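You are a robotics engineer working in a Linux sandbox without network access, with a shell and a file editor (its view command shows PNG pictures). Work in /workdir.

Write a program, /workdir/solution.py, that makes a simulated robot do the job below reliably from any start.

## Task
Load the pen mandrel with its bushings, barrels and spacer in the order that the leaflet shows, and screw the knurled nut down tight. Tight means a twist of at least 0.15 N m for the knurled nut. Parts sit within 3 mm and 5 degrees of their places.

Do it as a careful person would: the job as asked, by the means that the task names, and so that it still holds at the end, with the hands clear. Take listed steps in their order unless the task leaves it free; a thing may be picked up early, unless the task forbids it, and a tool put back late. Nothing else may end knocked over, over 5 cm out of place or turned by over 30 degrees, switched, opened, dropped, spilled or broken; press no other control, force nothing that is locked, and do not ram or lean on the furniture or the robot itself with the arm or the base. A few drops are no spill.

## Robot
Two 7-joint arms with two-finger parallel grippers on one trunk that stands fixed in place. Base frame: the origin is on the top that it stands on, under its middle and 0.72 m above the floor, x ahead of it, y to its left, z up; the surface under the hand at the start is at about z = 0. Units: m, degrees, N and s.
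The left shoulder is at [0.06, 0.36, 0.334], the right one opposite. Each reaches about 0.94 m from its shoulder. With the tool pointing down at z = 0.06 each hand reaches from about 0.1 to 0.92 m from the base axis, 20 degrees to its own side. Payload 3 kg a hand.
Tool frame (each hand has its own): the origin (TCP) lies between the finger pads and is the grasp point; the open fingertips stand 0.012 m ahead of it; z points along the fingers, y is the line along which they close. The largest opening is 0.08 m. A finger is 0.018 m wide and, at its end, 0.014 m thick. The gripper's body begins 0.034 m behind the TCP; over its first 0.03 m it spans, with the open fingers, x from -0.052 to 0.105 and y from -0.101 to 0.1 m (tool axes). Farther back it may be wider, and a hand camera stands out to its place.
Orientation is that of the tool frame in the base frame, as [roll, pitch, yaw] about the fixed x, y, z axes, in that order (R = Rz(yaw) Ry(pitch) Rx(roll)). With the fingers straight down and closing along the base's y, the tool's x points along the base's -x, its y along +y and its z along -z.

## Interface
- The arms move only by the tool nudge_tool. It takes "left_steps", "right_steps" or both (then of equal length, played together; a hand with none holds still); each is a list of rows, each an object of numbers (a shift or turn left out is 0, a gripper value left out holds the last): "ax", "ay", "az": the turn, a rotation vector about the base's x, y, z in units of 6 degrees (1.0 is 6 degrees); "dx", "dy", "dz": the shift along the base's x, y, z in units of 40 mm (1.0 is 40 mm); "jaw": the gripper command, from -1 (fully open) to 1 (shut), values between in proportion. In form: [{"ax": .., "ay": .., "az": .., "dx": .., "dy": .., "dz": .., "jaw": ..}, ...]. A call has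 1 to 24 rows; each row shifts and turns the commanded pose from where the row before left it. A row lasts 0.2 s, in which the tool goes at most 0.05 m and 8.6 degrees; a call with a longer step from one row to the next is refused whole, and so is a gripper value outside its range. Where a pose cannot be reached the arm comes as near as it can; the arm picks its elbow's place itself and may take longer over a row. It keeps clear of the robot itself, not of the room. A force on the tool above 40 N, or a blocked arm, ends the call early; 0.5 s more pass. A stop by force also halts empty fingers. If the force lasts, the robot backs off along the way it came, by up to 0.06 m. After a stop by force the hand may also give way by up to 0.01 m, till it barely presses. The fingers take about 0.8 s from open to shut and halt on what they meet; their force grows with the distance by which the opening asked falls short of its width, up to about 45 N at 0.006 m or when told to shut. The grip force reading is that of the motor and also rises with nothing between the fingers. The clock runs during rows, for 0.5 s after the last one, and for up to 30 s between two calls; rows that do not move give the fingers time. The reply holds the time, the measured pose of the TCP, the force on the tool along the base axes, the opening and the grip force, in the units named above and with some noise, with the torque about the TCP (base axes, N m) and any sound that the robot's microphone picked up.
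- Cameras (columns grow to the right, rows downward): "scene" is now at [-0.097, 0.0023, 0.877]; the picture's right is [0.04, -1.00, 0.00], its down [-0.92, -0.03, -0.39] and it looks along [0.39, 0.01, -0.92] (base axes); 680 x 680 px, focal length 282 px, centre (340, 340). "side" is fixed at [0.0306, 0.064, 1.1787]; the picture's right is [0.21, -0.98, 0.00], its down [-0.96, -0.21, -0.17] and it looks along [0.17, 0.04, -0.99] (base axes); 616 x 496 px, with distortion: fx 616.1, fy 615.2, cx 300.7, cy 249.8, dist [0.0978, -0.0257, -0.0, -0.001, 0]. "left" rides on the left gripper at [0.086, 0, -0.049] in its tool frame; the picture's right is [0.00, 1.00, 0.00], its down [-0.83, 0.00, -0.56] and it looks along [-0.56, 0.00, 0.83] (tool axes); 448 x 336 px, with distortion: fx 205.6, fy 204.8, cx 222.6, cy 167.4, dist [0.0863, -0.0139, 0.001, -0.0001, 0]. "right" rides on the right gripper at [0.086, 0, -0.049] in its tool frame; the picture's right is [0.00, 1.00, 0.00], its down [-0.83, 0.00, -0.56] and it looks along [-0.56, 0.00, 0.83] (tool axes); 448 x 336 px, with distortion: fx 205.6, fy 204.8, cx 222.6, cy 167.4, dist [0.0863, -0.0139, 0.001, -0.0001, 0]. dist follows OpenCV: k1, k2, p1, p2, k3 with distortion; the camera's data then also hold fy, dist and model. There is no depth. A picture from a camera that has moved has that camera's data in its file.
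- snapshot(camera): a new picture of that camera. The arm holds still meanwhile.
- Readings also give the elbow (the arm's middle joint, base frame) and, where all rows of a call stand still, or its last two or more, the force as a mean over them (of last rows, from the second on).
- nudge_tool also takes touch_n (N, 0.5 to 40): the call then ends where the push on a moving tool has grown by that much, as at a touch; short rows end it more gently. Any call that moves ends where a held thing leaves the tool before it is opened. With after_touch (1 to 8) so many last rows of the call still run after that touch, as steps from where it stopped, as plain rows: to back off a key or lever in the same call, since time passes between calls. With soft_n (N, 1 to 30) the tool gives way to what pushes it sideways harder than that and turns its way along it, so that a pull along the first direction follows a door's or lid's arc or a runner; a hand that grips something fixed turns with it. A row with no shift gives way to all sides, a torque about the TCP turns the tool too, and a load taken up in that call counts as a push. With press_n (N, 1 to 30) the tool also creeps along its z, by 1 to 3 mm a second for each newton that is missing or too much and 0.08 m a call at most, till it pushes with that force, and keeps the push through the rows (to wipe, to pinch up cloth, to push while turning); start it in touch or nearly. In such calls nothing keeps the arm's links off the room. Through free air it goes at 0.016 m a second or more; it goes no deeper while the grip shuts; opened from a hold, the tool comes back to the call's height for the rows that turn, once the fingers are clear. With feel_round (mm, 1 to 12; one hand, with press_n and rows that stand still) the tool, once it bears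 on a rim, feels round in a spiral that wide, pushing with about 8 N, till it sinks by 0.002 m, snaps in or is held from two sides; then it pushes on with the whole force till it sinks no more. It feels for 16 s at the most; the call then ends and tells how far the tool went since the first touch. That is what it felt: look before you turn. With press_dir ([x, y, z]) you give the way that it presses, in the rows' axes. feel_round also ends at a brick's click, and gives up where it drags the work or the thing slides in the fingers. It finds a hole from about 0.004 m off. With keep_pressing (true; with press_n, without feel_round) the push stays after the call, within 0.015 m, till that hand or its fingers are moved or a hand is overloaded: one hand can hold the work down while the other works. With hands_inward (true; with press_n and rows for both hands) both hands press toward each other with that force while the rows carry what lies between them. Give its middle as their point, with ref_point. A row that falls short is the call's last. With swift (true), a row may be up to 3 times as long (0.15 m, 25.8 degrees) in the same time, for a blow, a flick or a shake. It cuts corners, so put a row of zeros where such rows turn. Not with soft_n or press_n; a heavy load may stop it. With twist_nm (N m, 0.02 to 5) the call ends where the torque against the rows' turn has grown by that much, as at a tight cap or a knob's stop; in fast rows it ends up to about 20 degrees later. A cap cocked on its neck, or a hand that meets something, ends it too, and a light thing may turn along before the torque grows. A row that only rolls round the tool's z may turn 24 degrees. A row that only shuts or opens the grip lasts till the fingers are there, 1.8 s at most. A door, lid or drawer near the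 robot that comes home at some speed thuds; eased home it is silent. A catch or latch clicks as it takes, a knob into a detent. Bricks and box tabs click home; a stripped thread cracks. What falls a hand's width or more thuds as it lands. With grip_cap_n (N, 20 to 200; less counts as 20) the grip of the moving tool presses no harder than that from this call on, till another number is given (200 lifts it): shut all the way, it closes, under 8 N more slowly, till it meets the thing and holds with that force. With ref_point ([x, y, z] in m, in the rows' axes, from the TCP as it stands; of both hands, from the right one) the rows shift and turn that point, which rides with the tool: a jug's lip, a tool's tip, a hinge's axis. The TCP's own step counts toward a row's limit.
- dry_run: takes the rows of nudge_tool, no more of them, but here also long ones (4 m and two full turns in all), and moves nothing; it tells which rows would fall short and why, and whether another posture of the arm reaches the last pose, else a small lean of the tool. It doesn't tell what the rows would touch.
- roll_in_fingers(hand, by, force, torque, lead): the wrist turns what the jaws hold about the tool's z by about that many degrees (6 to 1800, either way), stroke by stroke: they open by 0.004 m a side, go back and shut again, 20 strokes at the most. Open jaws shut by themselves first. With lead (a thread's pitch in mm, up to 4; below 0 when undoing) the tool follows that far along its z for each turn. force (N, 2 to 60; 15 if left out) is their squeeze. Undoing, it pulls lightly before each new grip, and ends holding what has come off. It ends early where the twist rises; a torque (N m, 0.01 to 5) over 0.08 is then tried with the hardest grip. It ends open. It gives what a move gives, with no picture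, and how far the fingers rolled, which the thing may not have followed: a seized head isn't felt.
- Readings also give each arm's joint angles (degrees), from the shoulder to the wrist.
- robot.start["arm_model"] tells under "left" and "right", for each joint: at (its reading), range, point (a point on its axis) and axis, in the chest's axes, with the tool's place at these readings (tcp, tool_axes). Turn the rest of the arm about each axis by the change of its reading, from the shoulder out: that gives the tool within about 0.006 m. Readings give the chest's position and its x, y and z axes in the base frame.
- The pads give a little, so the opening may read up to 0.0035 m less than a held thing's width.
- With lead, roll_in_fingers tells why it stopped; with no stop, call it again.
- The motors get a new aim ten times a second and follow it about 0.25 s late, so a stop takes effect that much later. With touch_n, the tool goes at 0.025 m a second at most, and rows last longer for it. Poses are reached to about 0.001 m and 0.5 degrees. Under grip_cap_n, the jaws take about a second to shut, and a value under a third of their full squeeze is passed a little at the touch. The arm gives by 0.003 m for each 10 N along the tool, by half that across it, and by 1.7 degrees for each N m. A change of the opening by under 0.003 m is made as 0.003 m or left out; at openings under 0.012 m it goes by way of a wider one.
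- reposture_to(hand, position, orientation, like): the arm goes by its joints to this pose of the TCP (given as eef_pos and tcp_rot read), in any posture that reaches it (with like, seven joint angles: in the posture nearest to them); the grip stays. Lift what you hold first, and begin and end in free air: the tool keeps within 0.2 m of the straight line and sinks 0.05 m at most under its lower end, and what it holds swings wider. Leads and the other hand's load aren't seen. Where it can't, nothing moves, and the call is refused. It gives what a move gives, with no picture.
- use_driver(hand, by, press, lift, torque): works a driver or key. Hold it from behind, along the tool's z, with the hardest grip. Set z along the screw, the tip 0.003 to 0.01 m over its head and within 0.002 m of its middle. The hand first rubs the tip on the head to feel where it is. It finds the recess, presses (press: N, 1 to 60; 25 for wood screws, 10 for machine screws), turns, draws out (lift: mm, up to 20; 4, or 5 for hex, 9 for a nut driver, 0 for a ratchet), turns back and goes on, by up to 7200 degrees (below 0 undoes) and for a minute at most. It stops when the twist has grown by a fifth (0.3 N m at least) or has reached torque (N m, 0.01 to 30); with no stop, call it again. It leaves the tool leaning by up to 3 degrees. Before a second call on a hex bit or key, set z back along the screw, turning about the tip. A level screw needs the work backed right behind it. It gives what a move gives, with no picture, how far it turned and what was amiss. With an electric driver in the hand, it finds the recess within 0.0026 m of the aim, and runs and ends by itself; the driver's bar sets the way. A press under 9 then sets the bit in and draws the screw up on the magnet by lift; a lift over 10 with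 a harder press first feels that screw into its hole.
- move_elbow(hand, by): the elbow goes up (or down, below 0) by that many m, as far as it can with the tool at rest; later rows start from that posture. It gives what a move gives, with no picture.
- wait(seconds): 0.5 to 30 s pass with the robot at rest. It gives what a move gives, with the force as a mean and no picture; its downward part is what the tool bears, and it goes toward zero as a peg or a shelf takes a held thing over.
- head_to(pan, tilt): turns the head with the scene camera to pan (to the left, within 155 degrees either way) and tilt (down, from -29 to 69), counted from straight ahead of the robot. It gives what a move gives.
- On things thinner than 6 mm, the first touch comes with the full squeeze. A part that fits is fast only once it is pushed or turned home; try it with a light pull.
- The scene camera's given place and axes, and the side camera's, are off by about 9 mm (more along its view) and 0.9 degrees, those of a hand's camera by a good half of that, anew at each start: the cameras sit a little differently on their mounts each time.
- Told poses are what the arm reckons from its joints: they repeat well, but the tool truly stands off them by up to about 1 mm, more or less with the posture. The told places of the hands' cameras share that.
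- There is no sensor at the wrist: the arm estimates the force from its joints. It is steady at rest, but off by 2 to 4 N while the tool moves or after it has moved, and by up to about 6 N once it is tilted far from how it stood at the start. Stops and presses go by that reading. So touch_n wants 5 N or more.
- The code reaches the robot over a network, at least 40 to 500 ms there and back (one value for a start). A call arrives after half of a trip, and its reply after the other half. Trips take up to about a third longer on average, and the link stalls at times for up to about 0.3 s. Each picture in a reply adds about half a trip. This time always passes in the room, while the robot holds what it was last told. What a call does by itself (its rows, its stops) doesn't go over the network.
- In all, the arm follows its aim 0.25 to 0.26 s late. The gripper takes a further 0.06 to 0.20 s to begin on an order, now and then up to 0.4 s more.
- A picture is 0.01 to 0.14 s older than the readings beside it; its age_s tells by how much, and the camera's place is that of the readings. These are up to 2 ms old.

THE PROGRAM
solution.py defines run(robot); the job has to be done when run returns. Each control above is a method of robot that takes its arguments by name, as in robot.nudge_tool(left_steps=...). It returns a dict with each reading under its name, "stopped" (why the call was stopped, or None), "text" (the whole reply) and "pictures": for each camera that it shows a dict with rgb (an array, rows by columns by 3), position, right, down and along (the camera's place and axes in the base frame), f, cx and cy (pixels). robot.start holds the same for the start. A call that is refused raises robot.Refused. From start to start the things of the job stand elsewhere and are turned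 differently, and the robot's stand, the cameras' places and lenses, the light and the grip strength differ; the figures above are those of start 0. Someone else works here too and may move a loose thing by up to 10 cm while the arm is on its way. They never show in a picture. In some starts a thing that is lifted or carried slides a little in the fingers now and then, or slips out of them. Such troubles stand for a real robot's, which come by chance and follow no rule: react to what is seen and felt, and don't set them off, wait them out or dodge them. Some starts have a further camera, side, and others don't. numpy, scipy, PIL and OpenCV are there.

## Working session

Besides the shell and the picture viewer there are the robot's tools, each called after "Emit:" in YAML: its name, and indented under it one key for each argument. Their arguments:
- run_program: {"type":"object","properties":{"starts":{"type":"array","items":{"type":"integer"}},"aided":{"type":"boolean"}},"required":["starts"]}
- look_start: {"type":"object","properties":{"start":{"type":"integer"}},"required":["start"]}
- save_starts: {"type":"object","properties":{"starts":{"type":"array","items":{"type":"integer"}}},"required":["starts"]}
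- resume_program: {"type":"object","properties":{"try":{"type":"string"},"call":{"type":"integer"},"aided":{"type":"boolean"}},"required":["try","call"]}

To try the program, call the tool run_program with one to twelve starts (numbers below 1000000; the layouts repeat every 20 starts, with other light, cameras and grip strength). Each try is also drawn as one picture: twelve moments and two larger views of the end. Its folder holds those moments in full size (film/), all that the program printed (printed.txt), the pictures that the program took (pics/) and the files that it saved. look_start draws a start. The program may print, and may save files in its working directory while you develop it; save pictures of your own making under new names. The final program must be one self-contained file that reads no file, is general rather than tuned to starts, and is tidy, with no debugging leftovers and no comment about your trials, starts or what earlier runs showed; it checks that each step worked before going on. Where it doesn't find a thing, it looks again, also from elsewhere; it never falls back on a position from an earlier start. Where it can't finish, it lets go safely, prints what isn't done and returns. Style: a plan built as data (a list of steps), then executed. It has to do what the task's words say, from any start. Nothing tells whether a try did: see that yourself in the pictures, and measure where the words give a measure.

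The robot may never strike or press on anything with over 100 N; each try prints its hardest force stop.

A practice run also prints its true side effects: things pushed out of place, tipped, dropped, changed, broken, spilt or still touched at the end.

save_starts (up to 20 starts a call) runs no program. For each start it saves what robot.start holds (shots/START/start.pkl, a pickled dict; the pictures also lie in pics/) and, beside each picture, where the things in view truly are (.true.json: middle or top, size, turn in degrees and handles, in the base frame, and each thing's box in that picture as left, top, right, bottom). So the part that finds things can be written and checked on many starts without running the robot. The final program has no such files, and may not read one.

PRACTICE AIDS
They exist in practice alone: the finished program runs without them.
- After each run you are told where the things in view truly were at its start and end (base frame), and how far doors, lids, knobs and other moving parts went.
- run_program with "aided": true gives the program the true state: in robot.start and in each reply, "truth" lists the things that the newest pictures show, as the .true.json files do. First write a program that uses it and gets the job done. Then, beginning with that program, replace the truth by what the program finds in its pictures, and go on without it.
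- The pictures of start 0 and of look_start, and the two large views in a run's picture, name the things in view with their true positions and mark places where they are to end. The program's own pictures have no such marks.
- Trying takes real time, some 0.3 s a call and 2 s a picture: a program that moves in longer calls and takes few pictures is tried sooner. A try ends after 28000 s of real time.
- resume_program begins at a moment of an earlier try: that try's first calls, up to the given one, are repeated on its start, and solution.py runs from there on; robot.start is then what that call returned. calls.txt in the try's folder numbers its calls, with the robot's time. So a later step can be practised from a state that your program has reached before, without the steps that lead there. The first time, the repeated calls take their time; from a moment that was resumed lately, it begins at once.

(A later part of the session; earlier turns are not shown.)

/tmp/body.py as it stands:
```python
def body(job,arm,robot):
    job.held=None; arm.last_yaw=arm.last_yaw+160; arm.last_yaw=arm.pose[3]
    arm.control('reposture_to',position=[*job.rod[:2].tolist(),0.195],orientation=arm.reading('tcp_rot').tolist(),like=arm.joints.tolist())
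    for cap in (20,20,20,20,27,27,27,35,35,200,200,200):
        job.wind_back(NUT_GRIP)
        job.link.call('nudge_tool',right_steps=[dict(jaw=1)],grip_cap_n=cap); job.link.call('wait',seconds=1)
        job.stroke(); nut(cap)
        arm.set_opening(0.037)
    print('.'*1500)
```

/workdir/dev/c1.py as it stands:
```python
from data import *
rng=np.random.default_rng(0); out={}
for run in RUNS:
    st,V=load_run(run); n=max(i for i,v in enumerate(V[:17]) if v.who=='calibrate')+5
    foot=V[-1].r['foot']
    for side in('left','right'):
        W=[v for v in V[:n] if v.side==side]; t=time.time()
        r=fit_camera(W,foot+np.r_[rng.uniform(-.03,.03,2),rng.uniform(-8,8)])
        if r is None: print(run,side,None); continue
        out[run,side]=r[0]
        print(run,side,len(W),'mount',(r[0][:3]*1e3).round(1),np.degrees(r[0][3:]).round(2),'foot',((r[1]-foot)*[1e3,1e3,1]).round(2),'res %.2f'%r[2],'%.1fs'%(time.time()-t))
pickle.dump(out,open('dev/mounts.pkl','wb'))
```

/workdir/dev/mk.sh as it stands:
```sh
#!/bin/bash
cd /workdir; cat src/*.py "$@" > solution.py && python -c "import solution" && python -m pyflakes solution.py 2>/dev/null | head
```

```bash
cd /workdir; wc -l dev/e?.py dev/c1.py dev/ckpt.py; for i in 1 2 3 4 5; do echo "--- e$i"; cat dev/e$i.py | cut -c1-220; done
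```

```text
   27 dev/e1.py
   17 dev/e2.py
   25 dev/e3.py
   21 dev/e4.py
  125 dev/e5.py
    7 dev/ed.py
   12 dev/c1.py
   22 dev/ckpt.py
  256 total
--- e1
def run(robot):
    b=B(robot); h='left'
    r=b.go(h,[0.36,0.15,0.38],down(0)); print(r['text']); print(r.keys())
    r=b.snap(h); print(r['text']); print(r.keys())
    print(robot.dry_run(left_steps=b.rows(h,[0.1,0.3,0.05],down(0),step=0.1,turn=30)))
    b.go(h,[0.40,0.15,0.30],down(0,-25)); b.snap(h,'leaf')
    b.go(h,[0.42,0.0,0.16],down(0,-25)); b.snap(h,'leaf')
    b.go(h,[0.36,0.05,0.30],down(0)); b.snap(h)
    b.go(h,[0.30,0.13,0.32],down(-30,20)); b.snap(h)
    b.go(h,[0.25,0.13,0.28],down(-45)); b.snap(h)
    b.go(h,[0.25,0.13,0.24],down(-45)); b.snap(h)
    b.go(h,[0.25,0.13,0.30],down(-45))
    b.go(h,[0.325,-0.069,0.30],down(-45)); b.snap(h)
    b.go(h,[0.325,-0.069,0.10],down(-45)); b.snap(h)
    b.go(h,[0.325,-0.069,0.04],down(-45)); b.snap(h)
    b.go(h,[0.325,-0.069,0.30],down(-45))
    b.go(h,[0.317,0.338,0.30],down(0))
    b.go(h,[0.317,0.338,0.10],down(0)); b.snap(h)
    b.go(h,[0.317,0.338,0.04],down(0)); b.snap(h)
    b.go(h,[0.317,0.338,0.30],down(0))
    b.go(h,[0.40,0.45,0.35],down(0))
    h='right'
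    b.go(h,[0.174,-0.065,0.35],down(70)); b.snap(h)
    b.go(h,[0.174,-0.065,0.10],down(70)); b.snap(h)
    b.go(h,[0.174,-0.065,0.04],down(70)); b.snap(h)
    b.go(h,[0.174,-0.065,0.35],down(70))
    b.save()
--- e2
def run(robot):
    b=B(robot); M=np.array([.246,.145,0])
    h='right'
    b.go(h,M+[0,0,.33],down(70))
    for yaw,tilt,z in [(70,25,.30),(-20,15,.27),(-20,0,.215),(25,0,.215),(70,0,.215),(115,0,.215),(160,0,.215),(160,15,.27),(70,0,.25)]:
        b.go(h,M+[0,0,z],down(yaw,tilt)); b.go(h,M+[0,0,z],down(yaw,tilt)); b.snap(h)
    b.go(h,M+[0,0,.215],down(70),jaw=1); b.go(h,M+[0,0,.215],down(70)); b.go(h,M+[0,0,.215],down(70)); b.snap(h)
    b.go(h,M+[0,0,.19],down(70),step=.002,touch_n=5); print(b.last['text'])
    b.go(h,M+[0,0,.33],down(70),jaw=-1)
    b.go(h,[.4,-.36,.39],down(0))
    h='left'
    b.go(h,M+[0,0,.33],down(-50))
    for yaw,tilt,z in [(-50,25,.30),(-140,15,.27),(-140,0,.215),(-95,0,.215),(-50,0,.215),(-5,0,.215),(40,0,.215),(40,15,.27),(-50,0,.25)]:
        b.go(h,M+[0,0,z],down(yaw,tilt)); b.go(h,M+[0,0,z],down(yaw,tilt)); b.snap(h)
    b.go(h,M+[0,0,.215],down(-50),jaw=1); b.go(h,M+[0,0,.215],down(-50)); b.go(h,M+[0,0,.215],down(-50)); b.snap(h)
    b.go(h,M+[0,0,.19],down(-50),step=.002,touch_n=5); print(b.last['text'])
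    b.go(h,M+[0,0,.33],down(-50),jaw=-1)
--- e3
def run(robot):
    b=B(robot); M=np.array([.2505,.1487,0]); h='right'; P=np.array([.334,.101,0]); R=down(20)
    b.q(h,P+[0,0,.3],R,jaw=0.)
    b.q(h,P+[0,0,.1],R); b.snap(h)
    b.q(h,P+[0,0,.04],R); b.snap(h)
    b.raw(h,[{},{}],'still'); b.raw(h,[{},{}],'still')
    for i in range(4): b.raw(h,[{'dx':.0002/.04},{}],'+.2')
    for i in range(4): b.raw(h,[{'dx':-.0002/.04},{}],'-.2')
    b.fine(h,P+[0,0,.04],R)
    b.raw(h,b.rows(h,P+[0,0,.008],R,step=.004),'down',touch_n=6)
    b.fine(h,P+[0,0,.0135],R); b.snap(h)
    b.raw(h,[{'jaw':1}],'shut'); b.raw(h,[{},{}]); b.snap(h)
    b.q(h,P+[0,0,.22],R); b.snap(h)
    b.q(h,M+[0,0,.22],R)
    for off in (2.0,1.5,1.0,.6,0,-.6,-1,-1.5,-2):
        T=M+R[:,1]*off*1e-3
        b.q(h,T+[0,0,.207],R); b.fine(h,T+[0,0,.207],R)
        if off==0: b.snap(h)
        b.raw(h,b.rows(h,T+[0,0,.190],R,step=.002),f'OFF {off}',touch_n=5)
        b.raw(h,[{'dz':.25}]*2)
    b.q(h,M+[0,0,.207],R); b.fine(h,M+[0,0,.207],R)
    b.raw(h,[{}]*6,'feel',press_n=8,feel_round=4); b.snap(h)
    b.raw(h,b.rows(h,np.r_[pose_of(b.last,h)[0][:2],.165],R,step=.004),'deep',touch_n=8); b.snap(h)
    b.raw(h,[{'jaw':.2}],'open'); b.raw(h,[{},{}]); b.snap(h)
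    b.q(h,M+[0,0,.26],R); b.snap(h)
--- e4
def run(robot):
    b=B(robot); M=np.array([.25,.15,0])
    h='left'
    for yaw in (-25,65,155):
        b.q(h,[.42,.42,.28],down(yaw)); b.snap('side',dict(b.last))
    b.q(h,[.40,.5,.36],down(25))
    h='right'; R=down(70)
    b.q(h,M+[0,0,.3],R,jaw=0.)
    # lower the body on to the rod's top at several places (tool x, y) to map its underside
    for x,y in [(-.052,0),(-.045,0),(-.036,0),(-.028,0),(-.02,0),(-.045,.03),(-.045,.06),(-.036,.06),(-.028,.06),(-.02,.06),(-.028,.09),(-.02,.09),(0,.09),(0,.1),(0,.108),(.03,0),(.04,0),(.06,0),(.085,0),(.1,0),(.085,.02
        T=M-R@np.array([x,y,0])
        b.q(h,T+[0,0,.21],R); b.q(h,T+[0,0,.165],R)
        r=robot.nudge_tool(right_steps=b.rows(h,T+[0,0,.085],R,step=.004),touch_n=6); b.last=r
        print('probe',x,y,'behind TCP %.1f'%((.188-r['right_eef_pos'][2])*1e3),bool(r['stopped']))
        b.raw(h,[{'dz':(.21-r['right_eef_pos'][2])/.16}]*4) if 0 else b.q(h,T+[0,0,.21],R)
    b.q(h,M+[0,0,.28],R)
    r=robot.move_elbow(hand=h,by=-.05); print(r['right_joint angles'],r['right_elbow'],r['clock'],r['stopped'])
    r=robot.move_elbow(hand=h,by=.2); print(r['right_joint angles'],r['right_elbow'],r['clock'],r['stopped'])
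    q=np.array(r['right_joint angles'])+[-30,15,50,0,-20,0,20]
    r=robot.reposture_to(hand=h,position=r['right_eef_pos'],orientation=r['right_tcp_rot'],like=q.tolist()); print(q,r['text'])
    b.save()
--- e5
from ed import *
sub('g','''def gripper_spheres(opening):
    """Spheres [x, y, z, radius] in the tool frame that cover the hand; the fingers' six come first."""''','''def gripper_spheres(opening, mirror):
    """Spheres [x, y, z, radius] in the tool frame that cover a hand; the fingers' six come first."""''')
sub('g','''    wrist = [[0, 0.058, -0.125, 0.036], [0, -0.070, -0.112, 0.022], [0, 0, -0.130, 0.046],
             [0, 0, -0.165, 0.048], [0, 0, -0.207, 0.052], [0, 0, -0.245, 0.048]]''','''    wrist = [[0, -0.058 * mirror, -0.125, 0.036], [0, 0.070 * mirror, -0.112, 0.022], [0, 0, -0.130, 0.046],
             [0, 0, -0.165, 0.048], [0, 0, -0.207, 0.052], [0, 0, -0.250, 0.052]]''')
sub('g','''        hand = gripper_spheres(opening)
        upper''','''        hand = gripper_spheres(opening, self.mirror)
        upper''')
sub('g','''    hand = gripper_spheres(opening)
    way_down''','''    hand = gripper_spheres(opening, chain.mirror)
    way_down''')
sub('g','''        """The arm above its column, as obstacles."""''','''        """The arm above its column as obstacles, with the berth that the robot gives its moving links."""''')
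sub('g','''                + [box(centre, [0, 0, 0], radius=radius + 0.01) for centre, radius in zip(centres, radii)
                   if radius > 0.039]
                + [box(centres[:6].mean(0) + 0.06 * UP, [0, 0, 0], radius=0.115)])''','''                + [ball(centre, radius + 0.06) for centre, radius in zip(centres[:-1], radii) if radius > 0.039]
                + [ball(centres[-1], radii[-1] + 0.01), ball(centres[:6].mean(0) + 0.06 * UP, 0.16)])''')
sub('g','''def capsule(a, b, radius):''','''def ball(centre, radius):
    return box(centre, np.zeros(3), radius=radius)


def capsule(a, b, radius):''')
sub('a','''    @property
    def pose(self):
        x, y, z = self.axes.T
        yaw = self.last_yaw + wrap(np.degrees(np.arctan2(-y[0], y[1])) - self.last_yaw)
        return np.r_[self.position, yaw, np.degrees(np.arctan2(x[2], -z[2]))]
''','''    @property
    def pose(self):
        return self.as_pose(self.position, self.axes)

    def as_pose(self, position, axes):
        x, y, z = axes.T
        yaw = self.last_yaw + wrap(np.degrees(np.arctan2(-y[0], y[1])) - self.last_yaw)
        return np.r_[position, yaw, np.degrees(np.arctan2(x[2], -z[2]))]
''')
sub('a','''            if stopped or np.linalg.norm(self.position - places[-1]) > 0.006:''','''            askew = np.degrees(Rotation.from_matrix(self.axes @ reached.T).magnitude())
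            if stopped or np.linalg.norm(self.position - places[-1]) > 0.006 or askew > 3:''')
sub('a','''        pace = pace or self.pace
        fine = between(self.pose, goal,''','''        start, pace = self.as_pose(*self.aim), pace or self.pace
        fine = between(start, goal,''')
sub('a','poses = between(self.pose, goal, np.arange(1, count + 1) / count, pivot)','poses = between(start, goal, np.arange(1, count + 1) / count, pivot)')
sub('j','''        """The part as these views show it, if it is still there."""
        self.update(views)
''','''        """The part as these views show it, if the last of them shows that it is still there."""
        self.update(views if fit_part(part, views[-1:], 0.006).score > LEAST_SCORE else views[-1:])
''')
sub('r','''    def let_fall(self):
        """The part as it would come to rest on the bench from here."""
        centre, axes = self.arm.position + self.arm.axes @ self.centre, self.arm.axes @ self.axes
''','''    def resting(self, spot, yaw, tilt):
        """The hand's pose at which the part touches the bench at this spot."""
        pose = np.array([*spot, yaw, tilt])
        centre, axes = tool_axes(pose) @ self.centre, tool_axes(pose) @ self.axes
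        pose[:2] -= centre[:2]
        pose[2] = max(self.kind.underside(axes[:, 2]) - centre[2], lowest_tcp(tilt) - 0.0005)
        return pose

    def let_fall(self, pose):
        """The part as it would come to rest on the bench from this pose of the hand."""
        centre, axes = pose[:3] + tool_axes(pose) @ self.centre, tool_axes(pose) @ self.axes
''')
cut('j','''    def put_down(self, tilt):''','''    def let_go(self):''','''    def choose_spot(self, tilt):
        """A free spot for what the hand holds, and the reach to it; a part that will not stand upright
        there has to lie so that it is good to take again."""
        hold, arm = self.held, self.held.arm
        spots, yaws = self.free_spots(arm), np.arange(-330, 331, 15.0)
        poses = np.reshape([hold.resting(spot, yaw, tilt) for spot in spots for yaw in yaws], (-1, 5))
        merits, choices = -3.0 * np.repeat(np.arange(len(spots)), len(yaws)), []
        for _ in range(5):
            reach = self.plan(arm, poses, merits, hold.kind.width + FINGER_ROOM, grown(self.obstacles(arm), 0.005))
            if reach is None:
                break
            part = hold.let_fall(reach.pose)
            again = self.best_take(part, False) if part.lean else None
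            choices.append((reach.merit + (again.reach.merit if again else -100), spots[reach.choice // len(yaws)], reach))
            if not part.lean or (again and again.reach.merit > -27):
                break
            merits = merits - 30 * (np.abs(wrap(poses[:, 3] - reach.pose[3])) < 35)
        if not choices:
            raise Trouble(f"there is no free spot for the {hold.kind.name}")
        return max(choices, key=lambda choice: choice[0])[1:]

    def put_down(self, tilt):
        """Put what the hand holds on a free spot, with the tool at this tilt."""
        hold, arm = self.held, self.held.arm
        spot, reach = self.choose_spot(tilt)
        self.go(arm, reach)
        arm.move(backed_off(reach.pose, reach.pose[2] + 0.035))
        hold.has_slid()
        pose = hold.resting(spot, *reach.pose[3:])
        arm.try_move(pose, pace=0.005, touch_n=8)
        self.let_go()
        self.parts.append(hold.let_fall(pose))
        arm.move(backed_off(pose, pose[2] + 0.06), pace=0.02)
        views = [self.look(arm)]
        arm.move(reach.hover)
        self.update(views + [self.look(arm)])

''')
s=open('../src/50_job.py').read().replace('width + 0.013','width + FINGER_ROOM'); open('../src/50_job.py','w').write(s)
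sub('h','''TRAVEL_HEIGHT = 0.255 ''','''FINGER_ROOM = 0.013                         # how much wider than a part the fingers open
TRAVEL_HEIGHT = 0.255 ''')
sub('dev/log.py','''_stroke=Job.stroke''','''_update=Job.update
def update(self,views):
    _update(self,views); t=getattr(views[-1],'truth',None) if views else None; bad=[]
    for p in self.parts:
        c=[np.linalg.norm(np.array(x['centre'])-p.centre) for x in t or [] if p.kind.name in x['name']]
        if not c or min(c)>.003 or p.lean: bad.append('%s %s lean %d s %.2f%s'%(p.kind.name.split()[-2:][0],(p.centre*1e3).round().astype(int).tolist(),p.lean,p.score,' OFF %.0f'%(min(c)*1e3) if c and min(c)>.003 else ''
    bad=[b for b in bad if not b.endswith('?') or 'lean 0' not in b]
    if bad or self.missing(): print('      PARTS',bad,'missing',[k.name for k in self.missing()])
Job.update=update
_cw=Job.check_way
def check_way(self,arm,way,obs):
    g=arm.gaps_along(way,obs)
    if g.min()<0: print('   WAY',np.array(way),(g*1e3).round(),[(p.kind.name,p.centre) for p in self.parts])
    return _cw(self,arm,way,obs)
Job.check_way=check_way
_stroke=Job.stroke''')
sub('dev/sum.py','''    elif l.strip().startswith('plan'):''','''    elif 'PARTS' in l:
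        if full or 'OFF' in l: print(n,l.strip()[:200])
    elif 'twists' in l and not full: pass
    elif l.strip().startswith('plan'):''')
sub('dev/sum.py',"'calibrate|scan|withdraw|free_spots|is_on_rod|best_take'","'calibrate|scan|withdraw|free_spots|is_on_rod|best_take|reach_for'")
```

```bash
cd /workdir; for r in 016 017 018 019 020 021 022; do echo "=== $r"; ls runs/${r}_start13 | tr '\n' ' '; awk '/^def run/{n=NR} {l[NR]=$0} END{for(i=n;i<=NR;i++)print l[i]}' runs/${r}_start13/solution.py | cut -c1-200 | head -24; tail -12 runs/${r}_start13/printed.txt | cut -c1-190; done; cat dev/ckpt.py | cut -c1-200
```

```text
=== 016
calls.txt film film.png pics printed.txt solution.py views.pkl def run(robot):
    DEV.update(views=[],n=0,t0=time.time())
    try: _run(robot)
    finally:
        pickle.dump(dict(views=DEV['views'],start={k:v for k,v in robot.start.items() if k not in('pictures',)}),open('views.pkl','wb')); print('real s',int(time.time()-DEV['t0']))

CK={'foot': [0.24976592285368537, 0.1496425341231333, -0.12512348800003842], 'leaflet': [0.51752, 0.08539999999999999, -2.88], 'side': 'right', 'last_yaw': np.float64(59.5010471970194), 'mount': [0.00
ARM_MODEL={'left': {'at': [-18.96, -37.55, 0.1, 139.74, 0.11, 77.77, -18.84], 'range': [[-164.0, 164.0], [-99.0, 99.0], [-164.0, 164.0], [6.0, 174.0], [-164.0, 164.0], [-33.0, 179.0], [-209.0, 119.0]]
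def _run(robot):
    pic=dict(position=np.zeros(3),right=[1,0,0],down=[0,1,0],along=[0,0,1])
    robot.start.update(arm_model=ARM_MODEL,pictures=dict(left=pic,right=pic))
    job=Job(robot); arm=job.loader=job.arms[CK['side']=='right']
    job.foot,job.leaflet=np.array(CK['foot']),np.array(CK['leaflet']); job.loaded=list(ORDER[:-1])
    arm.mount,arm.bench,arm.camera_place,arm.camera_axes=[np.array(CK[k]) for k in('mount','bench','camera_place','camera_axes')]
    arm.bench=np.float32(arm.bench); arm.last_yaw=CK['last_yaw']; arm.trail=[[arm.parking,arm.parked,None]]
    job.held=Hold(arm,Part(NUT,arm.position)); job.held.centre,job.held.axes=np.array(CK['centre']),np.array(CK['axes'])
    job.aimed=arm,arm.pose; job.at_rod=True
    body(job,arm,robot)
def nut(tag=''):
    v=DEV['job'].loader.look(); print('   NUT',tag,[(t['name'][:6],t['centre'],t['yaw'],t['tilt']) for t in v.truth if t['centre'][2]>.06 and t['centre'][0]<.4 and ('nut' in t['name'] or 'barrel' in t
def body(job,arm,robot):
    job.aim_at_rod(job.rod); nut('over')
    arm.sink(0.012,pace=0.002,touch_n=8); print('tip',job.held.tip); nut('down')
    for i in range(2):
stops so far: 1, the hardest at 57 N
stopped in row 3 (right hand): the force on the tool passed its limit at 57 N (the readings are from after the stop); the commanded pose is now the measured one
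    9 roll r by=360 [249.6, 149.6, 194.5] [-178.4, -2.2, 124.9] F [2.2, 0.8, -1.0] Tz -0.03 w 0.0359 t 605.7 stops so far: 1, the hardest at 57 N | fingers rolled: 360.0 | strokes: 8
      HELD [0.25, 0.15, 0.191] -40.0 0 off model mm [-0.   0.7 -2.6]
   NUT rolled [('long w', [0.25, 0.15, 0.074], 89.0, 0), ('short ', [0.25, 0.15, 0.133], 90.0, 0), ('knurle', [0.25, 0.15, 0.191], -40.0, 0)]
   11 roll r by=360 [249.4, 150.1, 192.8] [-178.8, -1.7, 124.6] F [1.8, 1.1, -0.3] Tz -0.04 w 0.0359 t 634.3 stops so far: 1, the hardest at 57 N | fingers rolled: 360.0 | strokes: 3
      HELD [0.25, 0.15, 0.19] -40.0 0 off model mm [-0.5  0.5 -3.3]
   NUT rolled [('long w', [0.25, 0.15, 0.074], 89.0, 0), ('short ', [0.25, 0.15, 0.133], 90.0, 0), ('knurle', [0.25, 0.15, 0.19], -40.0, 0)]
   13 roll r by=360 [250.0, 149.9, 190.9] [177.6, 1.9, -55.4] F [1.6, 2.2, 0.2] Tz 0.13 w 0.0359 t 670.9 stops so far: 1, the hardest at 57 N | fingers rolled: 360.0 | strokes: 4
      HELD [0.25, 0.15, 0.189] -40.0 0 off model mm [ 0.  -0.1 -4.2]
   NUT rolled [('long w', [0.25, 0.15, 0.074], 89.0, 0), ('short ', [0.25, 0.15, 0.133], 90.0, 0), ('knurle', [0.25, 0.15, 0.189], -40.0, 0)]
real s 100
=== 017
calls.txt film film.png pics printed.txt solution.py views.pkl def run(robot):
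    DEV.update(views=[],n=0,t0=time.time())
    try: _run(robot)
    finally:
        pickle.dump(dict(views=DEV['views'],start={k:v for k,v in robot.start.items() if k not in('pictures',)}),open('views.pkl','wb')); print('real s',int(time.time()-DEV['t0']))

CK={'foot': [0.24976592285368537, 0.1496425341231333, -0.12512348800003842], 'leaflet': [0.51752, 0.08539999999999999, -2.88], 'side': 'right', 'last_yaw': np.float64(59.5010471970194), 'mount': [0.00
ARM_MODEL={'left': {'at': [-18.96, -37.55, 0.1, 139.74, 0.11, 77.77, -18.84], 'range': [[-164.0, 164.0], [-99.0, 99.0], [-164.0, 164.0], [6.0, 174.0], [-164.0, 164.0], [-33.0, 179.0], [-209.0, 119.0]]
def _run(robot):
    pic=dict(position=np.zeros(3),right=[1,0,0],down=[0,1,0],along=[0,0,1])
    robot.start.update(arm_model=ARM_MODEL,pictures=dict(left=pic,right=pic))
    job=Job(robot); arm=job.loader=job.arms[CK['side']=='right']
    job.foot,job.leaflet=np.array(CK['foot']),np.array(CK['leaflet']); job.loaded=list(ORDER[:-1])
    arm.mount,arm.bench,arm.camera_place,arm.camera_axes=[np.array(CK[k]) for k in('mount','bench','camera_place','camera_axes')]
    arm.bench=np.float32(arm.bench); arm.last_yaw=CK['last_yaw']; arm.trail=[[arm.parking,arm.parked,None]]
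    job.held=Hold(arm,Part(NUT,arm.position)); job.held.centre,job.held.axes=np.array(CK['centre']),np.array(CK['axes'])
    job.aimed=arm,arm.pose; job.at_rod=True
    body(job,arm,robot)
def nut(tag=''):
    v=DEV['job'].loader.look(); print('   NUT',tag,[(t['name'][:6],t['centre'],t['yaw'],t['tilt']) for t in v.truth if t['centre'][2]>.06 and t['centre'][0]<.4 and ('nut' in t['name'] or 'barrel' in t
def body(job,arm,robot):
    print([a.chain.limits[6] for a in job.arms])
    arm.move(arm.pose+[0,0,0,130,0])
    job.aim_at_rod(job.rod)
   NUT down [('long w', [0.25, 0.15, 0.074], 89.0, 0), ('short ', [0.25, 0.15, 0.133], 90.0, 0), ('knurle', [0.25, 0.15, 0.193], -156.0, 0)]
    5 nudg r press_n=4 [250.3, 149.8, 198.5] [179.9, -0.1, -170.5] F [3.4, 0.4, 2.7] Tz 0.04 w 0.0226 t 551.1 
      HELD [0.25, 0.15, 0.192] 24.0 0 off model mm [0.3 0.2 0.4]
   NUT turned [('long w', [0.25, 0.15, 0.074], 89.0, 0), ('short ', [0.25, 0.15, 0.133], 90.0, 0), ('knurle', [0.25, 0.15, 0.192], 24.0, 0)]
tip [0.2503 0.1498 0.1854] [ 68.5   9.7   1.  127.5  -0.1  42.7  60.1]
    7 roll r by=1800 [249.4, 149.9, 195.9] [-179.9, 0.3, 149.4] F [0.0, 0.8, -0.2] Tz 0.0 w 0.0359 t 611.0 fingers rolled: 940.0 | strokes: 6
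      HELD [0.25, 0.15, 0.19] 164.0 0 off model mm [-0.4  0.4 -0.2]
   NUT rolled [('long w', [0.25, 0.15, 0.074], 89.0, 0), ('short ', [0.25, 0.15, 0.133], 90.0, 0), ('knurle', [0.25, 0.15, 0.19], 164.0, 0)]
[ 52.8  10.5  17.  127.4  -5.   42.8 103.8]
{'stopped': None, 'clock': 611.0, 'fingers rolled': 940.0, 'strokes': 6}
[{'name': 'long walnut barrel', 'centre': [0.25, 0.15, 0.074], 'size': [0.021, 0.021, 0.053], 'yaw': 89.0, 'tilt': 0, 'foot_top_z': [0.048, 0.101]}, {'name': 'knurled nut', 'centre': [0.25, 
real s 66
=== 018
calls.txt film film.png pics printed.txt solution.py views.pkl def run(robot):
    DEV.update(views=[],n=0,t0=time.time())
    try: _run(robot)
    finally:
        pickle.dump(dict(views=DEV['views'],start={k:v for k,v in robot.start.items() if k not in('pictures',)}),open('views.pkl','wb')); print('real s',int(time.time()-DEV['t0']))

CK={'foot': [0.24976592285368537, 0.1496425341231333, -0.12512348800003842], 'leaflet': [0.51752, 0.08539999999999999, -2.88], 'side': 'right', 'last_yaw': np.float64(59.5010471970194), 'mount': [0.00
ARM_MODEL={'left': {'at': [-18.96, -37.55, 0.1, 139.74, 0.11, 77.77, -18.84], 'range': [[-164.0, 164.0], [-99.0, 99.0], [-164.0, 164.0], [6.0, 174.0], [-164.0, 164.0], [-33.0, 179.0], [-209.0, 119.0]]
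def _run(robot):
    pic=dict(position=np.zeros(3),right=[1,0,0],down=[0,1,0],along=[0,0,1])
    robot.start.update(arm_model=ARM_MODEL,pictures=dict(left=pic,right=pic))
    job=Job(robot); arm=job.loader=job.arms[CK['side']=='right']
    job.foot,job.leaflet=np.array(CK['foot']),np.array(CK['leaflet']); job.loaded=list(ORDER[:-1])
    arm.mount,arm.bench,arm.camera_place,arm.camera_axes=[np.array(CK[k]) for k in('mount','bench','camera_place','camera_axes')]
    arm.bench=np.float32(arm.bench); arm.last_yaw=CK['last_yaw']; arm.trail=[[arm.parking,arm.parked,None]]
    job.held=Hold(arm,Part(NUT,arm.position)); job.held.centre,job.held.axes=np.array(CK['centre']),np.array(CK['axes'])
    job.aimed=arm,arm.pose; job.at_rod=True
    body(job,arm,robot)
def nut(tag=''):
    v=DEV['job'].loader.look(); print('   NUT',tag,[(t['name'][:6],t['centre'],t['yaw'],t['tilt']) for t in v.truth if t['centre'][2]>.06 and t['centre'][0]<.4 and ('nut' in t['name'] or 'barrel' in t
def body(job,arm,robot):
    arm.move(arm.pose+[0,0,0,130,0])
    job.aim_at_rod(job.rod)
    arm.sink(0.012,pace=0.002,touch_n=8); print('tip',job.held.tip,arm.joints); nut('down')
   12 roll r by=1800 [249.9, 149.7, 191.2] [179.7, 0.3, 158.5] F [-0.8, 1.2, 1.5] Tz 0.09 w 0.0362 t 688.8 fingers rolled: 1070.0 | strokes: 7
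      HELD [0.25, 0.15, 0.187] -151.0 0 off model mm [ 0.1  0.3 -1.9]
   NUT rolled [('long w', [0.25, 0.15, 0.075], 89.0, 0), ('short ', [0.25, 0.15, 0.133], 90.0, 0), ('knurle', [0.25, 0.15, 0.187], -151.0, 0)]
[ 48.7  11.2  21.1 127.9  -6.4  41.5  95.7]
{'stopped': None, 'clock': 688.8, 'fingers rolled': 1070.0, 'strokes': 7}
   14 roll r by=1800 [250.0, 149.8, 189.7] [-180.0, 0.0, -109.2] F [0.9, 0.1, -1.1] Tz 0.11 w 0.0367 t 727.0 fingers rolled: 267.0 | strokes: 4 | stopped: the twist at the wrist rose to the 
      HELD [0.25, 0.15, 0.187] -154.0 0 off model mm [-0.2  0.1 -3.4]
   NUT rolled [('long w', [0.25, 0.15, 0.075], 89.0, 0), ('short ', [0.25, 0.15, 0.133], 90.0, 0), ('knurle', [0.25, 0.15, 0.187], -154.0, 0)]
[ 38.2  12.5  31.5 127.6  -9.7  42.    5.6]
{'stopped': 'the twist at the wrist rose to the torque asked for', 'clock': 727.0, 'fingers rolled': 267.0, 'strokes': 4}
[{'name': 'long walnut barrel', 'centre': [0.25, 0.15, 0.075], 'size': [0.021, 0.021, 0.053], 'yaw': 89.0, 'tilt': 0, 'foot_top_z': [0.048, 0.101]}, {'name': 'knurled nut', 'centre': [0.25, 
real s 203
=== 019
calls.txt film film.png pics printed.txt solution.py views.pkl def run(robot):
    DEV.update(views=[],n=0,t0=time.time())
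    try: _run(robot)
    finally:
        pickle.dump(dict(views=DEV['views'],start={k:v for k,v in robot.start.items() if k not in('pictures',)}),open('views.pkl','wb')); print('real s',int(time.time()-DEV['t0']))

CK={'foot': [0.24976592285368537, 0.1496425341231333, -0.12512348800003842], 'leaflet': [0.51752, 0.08539999999999999, -2.88], 'side': 'right', 'last_yaw': np.float64(59.5010471970194), 'mount': [0.00
ARM_MODEL={'left': {'at': [-18.96, -37.55, 0.1, 139.74, 0.11, 77.77, -18.84], 'range': [[-164.0, 164.0], [-99.0, 99.0], [-164.0, 164.0], [6.0, 174.0], [-164.0, 164.0], [-33.0, 179.0], [-209.0, 119.0]]
def _run(robot):
    pic=dict(position=np.zeros(3),right=[1,0,0],down=[0,1,0],along=[0,0,1])
    robot.start.update(arm_model=ARM_MODEL,pictures=dict(left=pic,right=pic))
    job=Job(robot); arm=job.loader=job.arms[CK['side']=='right']
    job.foot,job.leaflet=np.array(CK['foot']),np.array(CK['leaflet']); job.loaded=list(ORDER[:-1])
    arm.mount,arm.bench,arm.camera_place,arm.camera_axes=[np.array(CK[k]) for k in('mount','bench','camera_place','camera_axes')]
    arm.bench=np.float32(arm.bench); arm.last_yaw=CK['last_yaw']; arm.trail=[[arm.parking,arm.parked,None]]
    job.held=Hold(arm,Part(NUT,arm.position)); job.held.centre,job.held.axes=np.array(CK['centre']),np.array(CK['axes'])
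    job.aimed=arm,arm.pose; job.at_rod=True
    body(job,arm,robot)
def nut(tag=''):
    v=DEV['job'].loader.look(); print('   NUT',tag,[(t['name'][:6],t['centre'],t['yaw'],t['tilt']) for t in v.truth if t['centre'][2]>.06 and t['centre'][0]<.4 and ('nut' in t['name'] or 'barrel' in t
def body(job,arm,robot):
    job.held=None
    def tz(tag):
        r=job.link.call('wait',seconds=0.6); v=job.link.call('snapshot',camera='right')
   43 wait r [249.6, 150.4, 193.0] [-180.0, 0.0, -58.4] F [1.4, -0.6, 1.0] Tz 0.12 w 0.0228 t 767.3 
RES 0 yaw 121.6 Tz 0.12 grip 43.7 nut (88.0, 0.075) [88.0, 89.0]
   45 nudg r [249.4, 150.6, 193.1] [179.9, 0.0, -68.3] F [2.1, 1.0, -0.4] Tz 0.46 w 0.0228 t 768.8 
   46 wait r [249.4, 150.6, 193.1] [179.9, 0.0, -68.6] F [1.0, 0.3, 0.3] Tz 0.3 w 0.0228 t 770.0 
RES 1 yaw 111.4 Tz 0.3 grip 44.2 nut (88.0, 0.075) [88.0, 88.0]
   48 nudg r [249.7, 150.0, 193.0] [-180.0, 0.1, -78.4] F [1.5, 1.1, 0.4] Tz 0.22 w 0.0231 t 771.5 
   49 wait r [249.7, 150.0, 193.0] [-180.0, 0.1, -78.5] F [0.3, -0.2, 1.4] Tz 0.27 w 0.0231 t 772.8 
RES 2 yaw 101.5 Tz 0.27 grip 44.0 nut (88.0, 0.075) [88.0, 88.0]
   51 nudg r [249.7, 149.9, 192.9] [180.0, 0.1, -79.0] F [1.8, -0.5, 0.4] Tz 0.09 w 0.036 t 774.0 
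   52 wait r [249.7, 150.0, 193.0] [180.0, 0.1, -79.0] F [1.9, -0.5, 0.4] Tz 0.1 w 0.036 t 775.3 
RES open yaw 101.0 Tz 0.1 grip 0.1 nut (88.0, 0.075) [88.0, 88.0]
real s 90
=== 020
calls.txt film film.png pics printed.txt solution.py views.pkl def run(robot):
    DEV.update(views=[],n=0,t0=time.time())
    try: _run(robot)
    finally:
        pickle.dump(dict(views=DEV['views'],start={k:v for k,v in robot.start.items() if k not in('pictures',)}),open('views.pkl','wb')); print('real s',int(time.time()-DEV['t0']))

CK={'foot': [0.24976592285368537, 0.1496425341231333, -0.12512348800003842], 'leaflet': [0.51752, 0.08539999999999999, -2.88], 'side': 'right', 'last_yaw': np.float64(59.5010471970194), 'mount': [0.00
ARM_MODEL={'left': {'at': [-18.96, -37.55, 0.1, 139.74, 0.11, 77.77, -18.84], 'range': [[-164.0, 164.0], [-99.0, 99.0], [-164.0, 164.0], [6.0, 174.0], [-164.0, 164.0], [-33.0, 179.0], [-209.0, 119.0]]
def _run(robot):
    pic=dict(position=np.zeros(3),right=[1,0,0],down=[0,1,0],along=[0,0,1])
    robot.start.update(arm_model=ARM_MODEL,pictures=dict(left=pic,right=pic))
    job=Job(robot); arm=job.loader=job.arms[CK['side']=='right']
    job.foot,job.leaflet=np.array(CK['foot']),np.array(CK['leaflet']); job.loaded=list(ORDER[:-1])
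    arm.mount,arm.bench,arm.camera_place,arm.camera_axes=[np.array(CK[k]) for k in('mount','bench','camera_place','camera_axes')]
    arm.bench=np.float32(arm.bench); arm.last_yaw=CK['last_yaw']; arm.trail=[[arm.parking,arm.parked,None]]
    job.held=Hold(arm,Part(NUT,arm.position)); job.held.centre,job.held.axes=np.array(CK['centre']),np.array(CK['axes'])
    job.aimed=arm,arm.pose; job.at_rod=True
    body(job,arm,robot)
def nut(tag=''):
    v=DEV['job'].loader.look(); print('   NUT',tag,[(t['name'][:6],t['centre'],t['yaw'],t['tilt']) for t in v.truth if t['centre'][2]>.06 and t['centre'][0]<.4 and ('nut' in t['name'] or 'barrel' in t
def body(job,arm,robot):
    job.held=None
    def tz(tag,r):
        a=r['right_torque']; r=job.link.call('wait',seconds=0.6); v=job.link.call('snapshot',camera='right')
    stopped = self.try_move(goal, pivot, pace, **options)
  File "solution.py", line 852, in try_move
    return self.play(poses[:, :3], tool_axes(poses), **options)
           ~~~~~~~~~^^^^^^^^^^^^^^^^^^^^^^^^^^^^^^^^^^^^^^^^^^^
  File "solution.py", line 838, in play
    stopped = self.link.call("nudge_tool", **{f"{self.side}_steps": rows + [{}]}, **options)["stopped"]
              ~~~~~~~~~~~~~~^^^^^^^^^^^^^^^^^^^^^^^^^^^^^^^^^^^^^^^^^^^^^^^^^^^^^^^^^^^^^^^^
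  File "solution.py", line 1506, in call
    r=_call(self,control,**a); h=a.get('hand') or ('left' if 'left_steps' in a else 'right'); DEV['n']+=1; DEV['last']=r
  File "solution.py", line 765, in call
    raise Trouble(f"{control} was refused: {refusal}") from refusal
<run_path>.Trouble: nudge_tool was refused: row 1 steps farther than a row can; nothing moved
=== 021
calls.txt film film.png pics printed.txt solution.py views.pkl def run(robot):
    DEV.update(views=[],n=0,t0=time.time())
    try: _run(robot)
    finally:
        pickle.dump(dict(views=DEV['views'],start={k:v for k,v in robot.start.items() if k not in('pictures',)}),open('views.pkl','wb')); print('real s',int(time.time()-DEV['t0']))

CK={'foot': [0.24976592285368537, 0.1496425341231333, -0.12512348800003842], 'leaflet': [0.51752, 0.08539999999999999, -2.88], 'side': 'right', 'last_yaw': np.float64(59.5010471970194), 'mount': [0.00
ARM_MODEL={'left': {'at': [-18.96, -37.55, 0.1, 139.74, 0.11, 77.77, -18.84], 'range': [[-164.0, 164.0], [-99.0, 99.0], [-164.0, 164.0], [6.0, 174.0], [-164.0, 164.0], [-33.0, 179.0], [-209.0, 119.0]]
def _run(robot):
    pic=dict(position=np.zeros(3),right=[1,0,0],down=[0,1,0],along=[0,0,1])
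    robot.start.update(arm_model=ARM_MODEL,pictures=dict(left=pic,right=pic))
    job=Job(robot); arm=job.loader=job.arms[CK['side']=='right']
    job.foot,job.leaflet=np.array(CK['foot']),np.array(CK['leaflet']); job.loaded=list(ORDER[:-1])
    arm.mount,arm.bench,arm.camera_place,arm.camera_axes=[np.array(CK[k]) for k in('mount','bench','camera_place','camera_axes')]
    arm.bench=np.float32(arm.bench); arm.last_yaw=CK['last_yaw']; arm.trail=[[arm.parking,arm.parked,None]]
    job.held=Hold(arm,Part(NUT,arm.position)); job.held.centre,job.held.axes=np.array(CK['centre']),np.array(CK['axes'])
    job.aimed=arm,arm.pose; job.at_rod=True
    body(job,arm,robot)
def nut(tag=''):
    v=DEV['job'].loader.look(); print('   NUT',tag,[(t['name'][:6],t['centre'],t['yaw'],t['tilt']) for t in v.truth if t['centre'][2]>.06 and t['centre'][0]<.4 and ('nut' in t['name'] or 'barrel' in t
def body(job,arm,robot):
    job.held=None
    def tz(tag):
        a=job.link.readings['right_torque']; r=job.link.call('wait',seconds=0.6); v=job.link.call('snapshot',camera='right')
RES 21 yaw 73.7 Tz 0.33 0.17 w 0.0228 nut (-173.0, 0)
   72 nudg r [249.9, 150.2, 189.8] [-180.0, 0.0, -110.2] F [1.7, 0.5, 1.3] Tz 0.3 w 0.023 t 793.2 
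   73 wait r [249.9, 150.2, 189.8] [-180.0, 0.0, -110.3] F [0.7, -0.1, 1.2] Tz 0.35 w 0.023 t 794.5 
RES 22 yaw 69.7 Tz 0.3 0.35 w 0.023 nut (-174.0, 0)
   75 nudg r [249.9, 150.0, 189.8] [-180.0, 0.0, -114.2] F [4.3, 0.6, 0.4] Tz 0.23 w 0.023 t 795.8 
   76 wait r [249.8, 150.0, 189.8] [-180.0, 0.0, -114.4] F [3.5, 0.8, 0.6] Tz 0.31 w 0.023 t 797.1 
RES 23 yaw 65.6 Tz 0.23 0.31 w 0.023 nut (-174.0, 0)
   78 nudg r [250.1, 150.0, 188.6] [-180.0, 0.0, -114.4] F [0.5, -0.4, 0.2] Tz 0.05 w 0.0359 t 799.6 
   79 wait r [250.1, 150.0, 188.6] [180.0, 0.0, -114.9] F [1.6, 1.3, 0.9] Tz 0.1 w 0.0359 t 800.9 
RES open yaw 65.1 Tz 0.05 0.1 w 0.0359 nut (-174.0, 0)
..............................................................................................................................................................................................
real s 150
=== 022
calls.txt film film.png pics printed.txt solution.py views.pkl def run(robot):
    DEV.update(views=[],n=0,t0=time.time())
    try: _run(robot)
    finally:
        pickle.dump(dict(views=DEV['views'],start={k:v for k,v in robot.start.items() if k not in('pictures',)}),open('views.pkl','wb')); print('real s',int(time.time()-DEV['t0']))

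CK={'foot': [0.24976592285368537, 0.1496425341231333, -0.12512348800003842], 'leaflet': [0.51752, 0.08539999999999999, -2.88], 'side': 'right', 'last_yaw': np.float64(59.5010471970194), 'mount': [0.00
ARM_MODEL={'left': {'at': [-18.96, -37.55, 0.1, 139.74, 0.11, 77.77, -18.84], 'range': [[-164.0, 164.0], [-99.0, 99.0], [-164.0, 164.0], [6.0, 174.0], [-164.0, 164.0], [-33.0, 179.0], [-209.0, 119.0]]
def _run(robot):
    pic=dict(position=np.zeros(3),right=[1,0,0],down=[0,1,0],along=[0,0,1])
    robot.start.update(arm_model=ARM_MODEL,pictures=dict(left=pic,right=pic))
    job=Job(robot); arm=job.loader=job.arms[CK['side']=='right']
    job.foot,job.leaflet=np.array(CK['foot']),np.array(CK['leaflet']); job.loaded=list(ORDER[:-1])
    arm.mount,arm.bench,arm.camera_place,arm.camera_axes=[np.array(CK[k]) for k in('mount','bench','camera_place','camera_axes')]
    arm.bench=np.float32(arm.bench); arm.last_yaw=CK['last_yaw']; arm.trail=[[arm.parking,arm.parked,None]]
    job.held=Hold(arm,Part(NUT,arm.position)); job.held.centre,job.held.axes=np.array(CK['centre']),np.array(CK['axes'])
    job.aimed=arm,arm.pose; job.at_rod=True
    body(job,arm,robot)
def nut(tag=''):
    v=DEV['job'].loader.look(); print('   NUT',tag,[(t['name'][:6],t['centre'],t['yaw'],t['tilt']) for t in v.truth if t['centre'][2]>.06 and t['centre'][0]<.4 and ('nut' in t['name'] or 'barrel' in t
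STROKE=-35.0*np.arange(1,8)
def stroke(job,arm,centre):
    start=arm.pose; start[:3]=arm.aim[0]; start[4]=0
    pivot=start[:3]+tool_axes(start)@centre; tw=[]
  File "solution.py", line 1551, in _run
    body(job,arm,robot)
    ~~~~^^^^^^^^^^^^^^^
  File "solution.py", line 1570, in body
    stroke(job,arm,job.held.centre); nut('turned'); z=arm.position[2]; print('RES tip',job.held.tip,arm.reading('contact_force'))
    ~~~~~~^^^^^^^^^^^^^^^^^^^^^^^^^
  File "solution.py", line 1560, in stroke
    arm.move(p); tw.append(arm.reading('torque')[2])
    ~~~~~~~~^^^
  File "solution.py", line 857, in move
    raise Trouble(f"the {self.side} hand did not get where it was sent: {stopped}")
<run_path>.Trouble: the right hand did not get where it was sent: it fell short
"""ckpt.py RUN body.py : build solution.py that restores the CHECKPOINT state of RUN and runs body(job)"""
import sys,pickle,subprocess,numpy as np
name,body=sys.argv[1:3]
line=[l for l in open(f'/workdir/runs/{name}/printed.txt') if l.startswith('CHECKPOINT')][-1][11:].strip()
st=pickle.load(open(f'/workdir/runs/{name}/views.pkl','rb'))['start']
open('/tmp/extra.py','w').write(f'''
CK={line}
ARM_MODEL={st["arm_model"]!r}
def _run(robot):
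    pic=dict(position=np.zeros(3),right=[1,0,0],down=[0,1,0],along=[0,0,1])
    robot.start.update(arm_model=ARM_MODEL,pictures=dict(left=pic,right=pic))
    job=Job(robot); arm=job.loader=job.arms[CK['side']=='right']
    job.foot,job.leaflet=np.array(CK['foot']),np.array(CK['leaflet']); job.loaded=list(ORDER[:-1])
    arm.mount,arm.bench,arm.camera_place,arm.camera_axes=[np.array(CK[k]) for k in('mount','bench','camera_place','camera_axes')]
    arm.bench=np.float32(arm.bench); arm.last_yaw=CK['last_yaw']; arm.trail=[[arm.parking,arm.parked,None]]
    job.held=Hold(arm,Part(NUT,arm.position)); job.held.centre,job.held.axes=np.array(CK['centre']),np.array(CK['axes'])
    job.aimed=arm,arm.pose; job.at_rod=True
    body(job,arm,robot)
def nut(tag=''):
    v=DEV['job'].loader.look(); print('   NUT',tag,[(t['name'][:6],t['centre'],t['yaw'],t['tilt']) for t in v.truth if t['centre'][2]>.06 and t['centre'][0]<.4 and ('nut' in t['name'] or 'barrel' in t
'''+open(body).read())
subprocess.run(['/workdir/dev/mk.sh','dev/log.py','/tmp/extra.py'])
```

```bash
cd /workdir; grep -h ^RES runs/019_start13/printed.txt | cut -c1-90; grep -h ^RES runs/021_start13/printed.txt | cut -c1-70; for r in runs/02[3-8]*; do echo $r; grep -h "twists\|^RES" $r/printed.txt $r/log.txt 2>/dev/null | tail -5 | cut -c1-100; done
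```

```text
RES open yaw 70.8 Tz 0.13 grip 0.1 nut (89.0, 0.075) [89.0, 90.0]
RES back yaw 161.0 Tz 0.11 grip 0.1 nut (89.0, 0.075) [89.0, 90.0]
RES fwd free yaw 151.1 Tz 0.11 grip 0.0 nut (89.0, 0.075) [89.0, 90.0]
RES shut yaw 151.2 Tz 0.17 grip 44.5 nut (89.0, 0.075) [89.0, 90.0]
RES 0 yaw 149.4 Tz 0.26 grip 43.6 nut (89.0, 0.075) [89.0, 89.0]
RES 1 yaw 147.5 Tz 0.26 grip 43.9 nut (89.0, 0.075) [89.0, 89.0]
RES 2 yaw 145.4 Tz 0.16 grip 43.8 nut (88.0, 0.075) [88.0, 89.0]
RES 3 yaw 143.5 Tz 0.14 grip 43.9 nut (88.0, 0.075) [88.0, 89.0]
RES 4 yaw 141.5 Tz 0.08 grip 43.9 nut (88.0, 0.075) [88.0, 89.0]
RES 5 yaw 139.5 Tz 0.02 grip 43.8 nut (88.0, 0.075) [88.0, 89.0]
RES 6 yaw 137.3 Tz 0.06 grip 43.6 nut (88.0, 0.075) [88.0, 89.0]
RES 7 yaw 135.3 Tz 0.1 grip 44.0 nut (88.0, 0.075) [88.0, 89.0]
RES 8 yaw 133.2 Tz -0.04 grip 43.7 nut (88.0, 0.075) [88.0, 89.0]
RES 9 yaw 131.1 Tz -0.11 grip 43.7 nut (88.0, 0.075) [88.0, 89.0]
RES 0 yaw 121.6 Tz 0.12 grip 43.7 nut (88.0, 0.075) [88.0, 89.0]
RES 1 yaw 111.4 Tz 0.3 grip 44.2 nut (88.0, 0.075) [88.0, 88.0]
RES 2 yaw 101.5 Tz 0.27 grip 44.0 nut (88.0, 0.075) [88.0, 88.0]
RES open yaw 101.0 Tz 0.1 grip 0.1 nut (88.0, 0.075) [88.0, 88.0]
RES shut yaw 161.4 Tz 0.09 0.08 w 0.0224 nut (-154.0, 0)
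RES 0 yaw 157.5 Tz 0.35 0.23 w 0.0224 nut (-156.0, 0)
RES 1 yaw 153.4 Tz 0.31 0.11 w 0.0224 nut (-159.0, 0)
RES 2 yaw 149.4 Tz 0.36 0.14 w 0.0226 nut (-163.0, 0)
RES 3 yaw 145.7 Tz 0.36 0.2 w 0.0226 nut (-166.0, 0)
RES 4 yaw 141.7 Tz 0.46 0.24 w 0.0226 nut (-168.0, 0)
RES 5 yaw 137.6 Tz 0.33 0.2 w 0.0228 nut (-169.0, 0)
RES 6 yaw 133.6 Tz 0.4 0.27 w 0.023 nut (-169.0, 0)
RES 7 yaw 129.6 Tz 0.28 0.17 w 0.023 nut (-170.0, 0)
RES 8 yaw 125.5 Tz 0.22 0.14 w 0.023 nut (-170.0, 0)
RES 9 yaw 121.1 Tz 0.09 -0.03 w 0.0226 nut (-170.0, 0)
RES 10 yaw 117.4 Tz 0.21 0.06 w 0.0224 nut (-170.0, 0)
RES 11 yaw 113.5 Tz 0.26 0.01 w 0.0224 nut (-170.0, 0)
RES 12 yaw 109.8 Tz 0.36 0.19 w 0.0226 nut (-171.0, 0)
RES 13 yaw 105.6 Tz 0.29 0.11 w 0.0228 nut (-171.0, 0)
RES 14 yaw 101.6 Tz 0.41 0.3 w 0.023 nut (-172.0, 0)
RES 15 yaw 97.5 Tz 0.35 0.13 w 0.023 nut (-172.0, 0)
RES 16 yaw 93.4 Tz 0.17 0.07 w 0.023 nut (-172.0, 0)
RES 17 yaw 89.4 Tz 0.17 0.1 w 0.0226 nut (-172.0, 0)
RES 18 yaw 85.4 Tz 0.26 0.24 w 0.0224 nut (-172.0, 0)
RES 19 yaw 81.7 Tz 0.24 0.19 w 0.0224 nut (-172.0, 0)
RES 20 yaw 77.7 Tz 0.3 0.12 w 0.0226 nut (-173.0, 0)
RES 21 yaw 73.7 Tz 0.33 0.17 w 0.0228 nut (-173.0, 0)
RES 22 yaw 69.7 Tz 0.3 0.35 w 0.023 nut (-174.0, 0)
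RES 23 yaw 65.6 Tz 0.23 0.31 w 0.023 nut (-174.0, 0)
RES open yaw 65.1 Tz 0.05 0.1 w 0.0359 nut (-174.0, 0)
runs/023_start0
RES tip [0.2506 0.1516 0.1867] [-0.9  2.1  1.5]
RES twists [ 0.12  0.15  0.16 -0.01  0.02  0.02  0.07] mean 0.08 [ 76.5   9.9  -6.9 127.4   1.9  42.
RES tip [0.2486 0.1505 0.1862] [-7.4  0.8  1.4]
RES stop it fell short
RES rise 0.0 [-6.2  4.3 -7.3]
runs/024_start0
runs/025_start0
   twists [ 0.02  0.01  0.06  0.04 -0.06  0.03  0.08] 0.026 44.9 [ 67.7  10.3   1.9 127.7  -0.3  41.
   twists [-0.02 -0.08  0.1   0.01 -0.02  0.08 -0.03] 0.006 45.3 [ 65.8  10.3   3.7 127.4  -0.9  42.
   twists [ 0.01 -0.02 -0.06  0.03  0.   -0.14  0.04] -0.02 45.1 [ 65.6  10.4   3.9 127.5  -1.2  42.
   twists [ 0.01 -0.03  0.03  0.02  0.   -0.11  0.28] 0.029 44.8 [ 65.3  10.5   4.3 127.6  -1.   41.
    twists.append(self.stroke() - self.idle_twist)
runs/026_start3
   twists [-0.08  0.    0.    0.05  0.05  0.08  0.06] 0.023 27.5 [  87.2  -14.6  -19.7  157.6   -8.5
   twists [-0.04 -0.04  0.05  0.01 -0.08  0.03  0.03] -0.006 27.0 [  86.6  -14.7  -19.1  157.7   -8.
   twists [-0.1  -0.02 -0.02 -0.02 -0.1   0.03 -0.07] -0.043 27.1 [  86.1  -15.2  -18.6  157.8   -8.
   twists [-0.17 -0.05  0.01 -0.04  0.03 -0.05  0.06] -0.03 26.6 [  86.2  -15.5  -18.7  158.    -8.4
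    twists.append(self.stroke() - self.idle_twist)
runs/027_start0
runs/028_start3
   twists [ 0.2   0.11  0.    0.08 -0.06  0.13  0.15] 0.087 27.0 [  84.8  -14.5  -17.1  157.1   -7. 
   twists [ 0.2   0.27  0.19  0.1   0.12 -0.05  0.16] 0.141 27.2 [  84.6  -14.5  -16.9  157.1   -6.9
   twists [ 0.08  0.26  0.16 -0.05  0.07 -0.09  0.  ] 0.061 26.7 [  84.1  -14.4  -16.4  157.    -6.6
   twists [ 0.09  0.25  0.11 -0.01  0.09  0.05 -0.01] 0.081 26.6 [  85.7  -14.7  -18.   157.2   -7.5
RES the nut does not get tight
```

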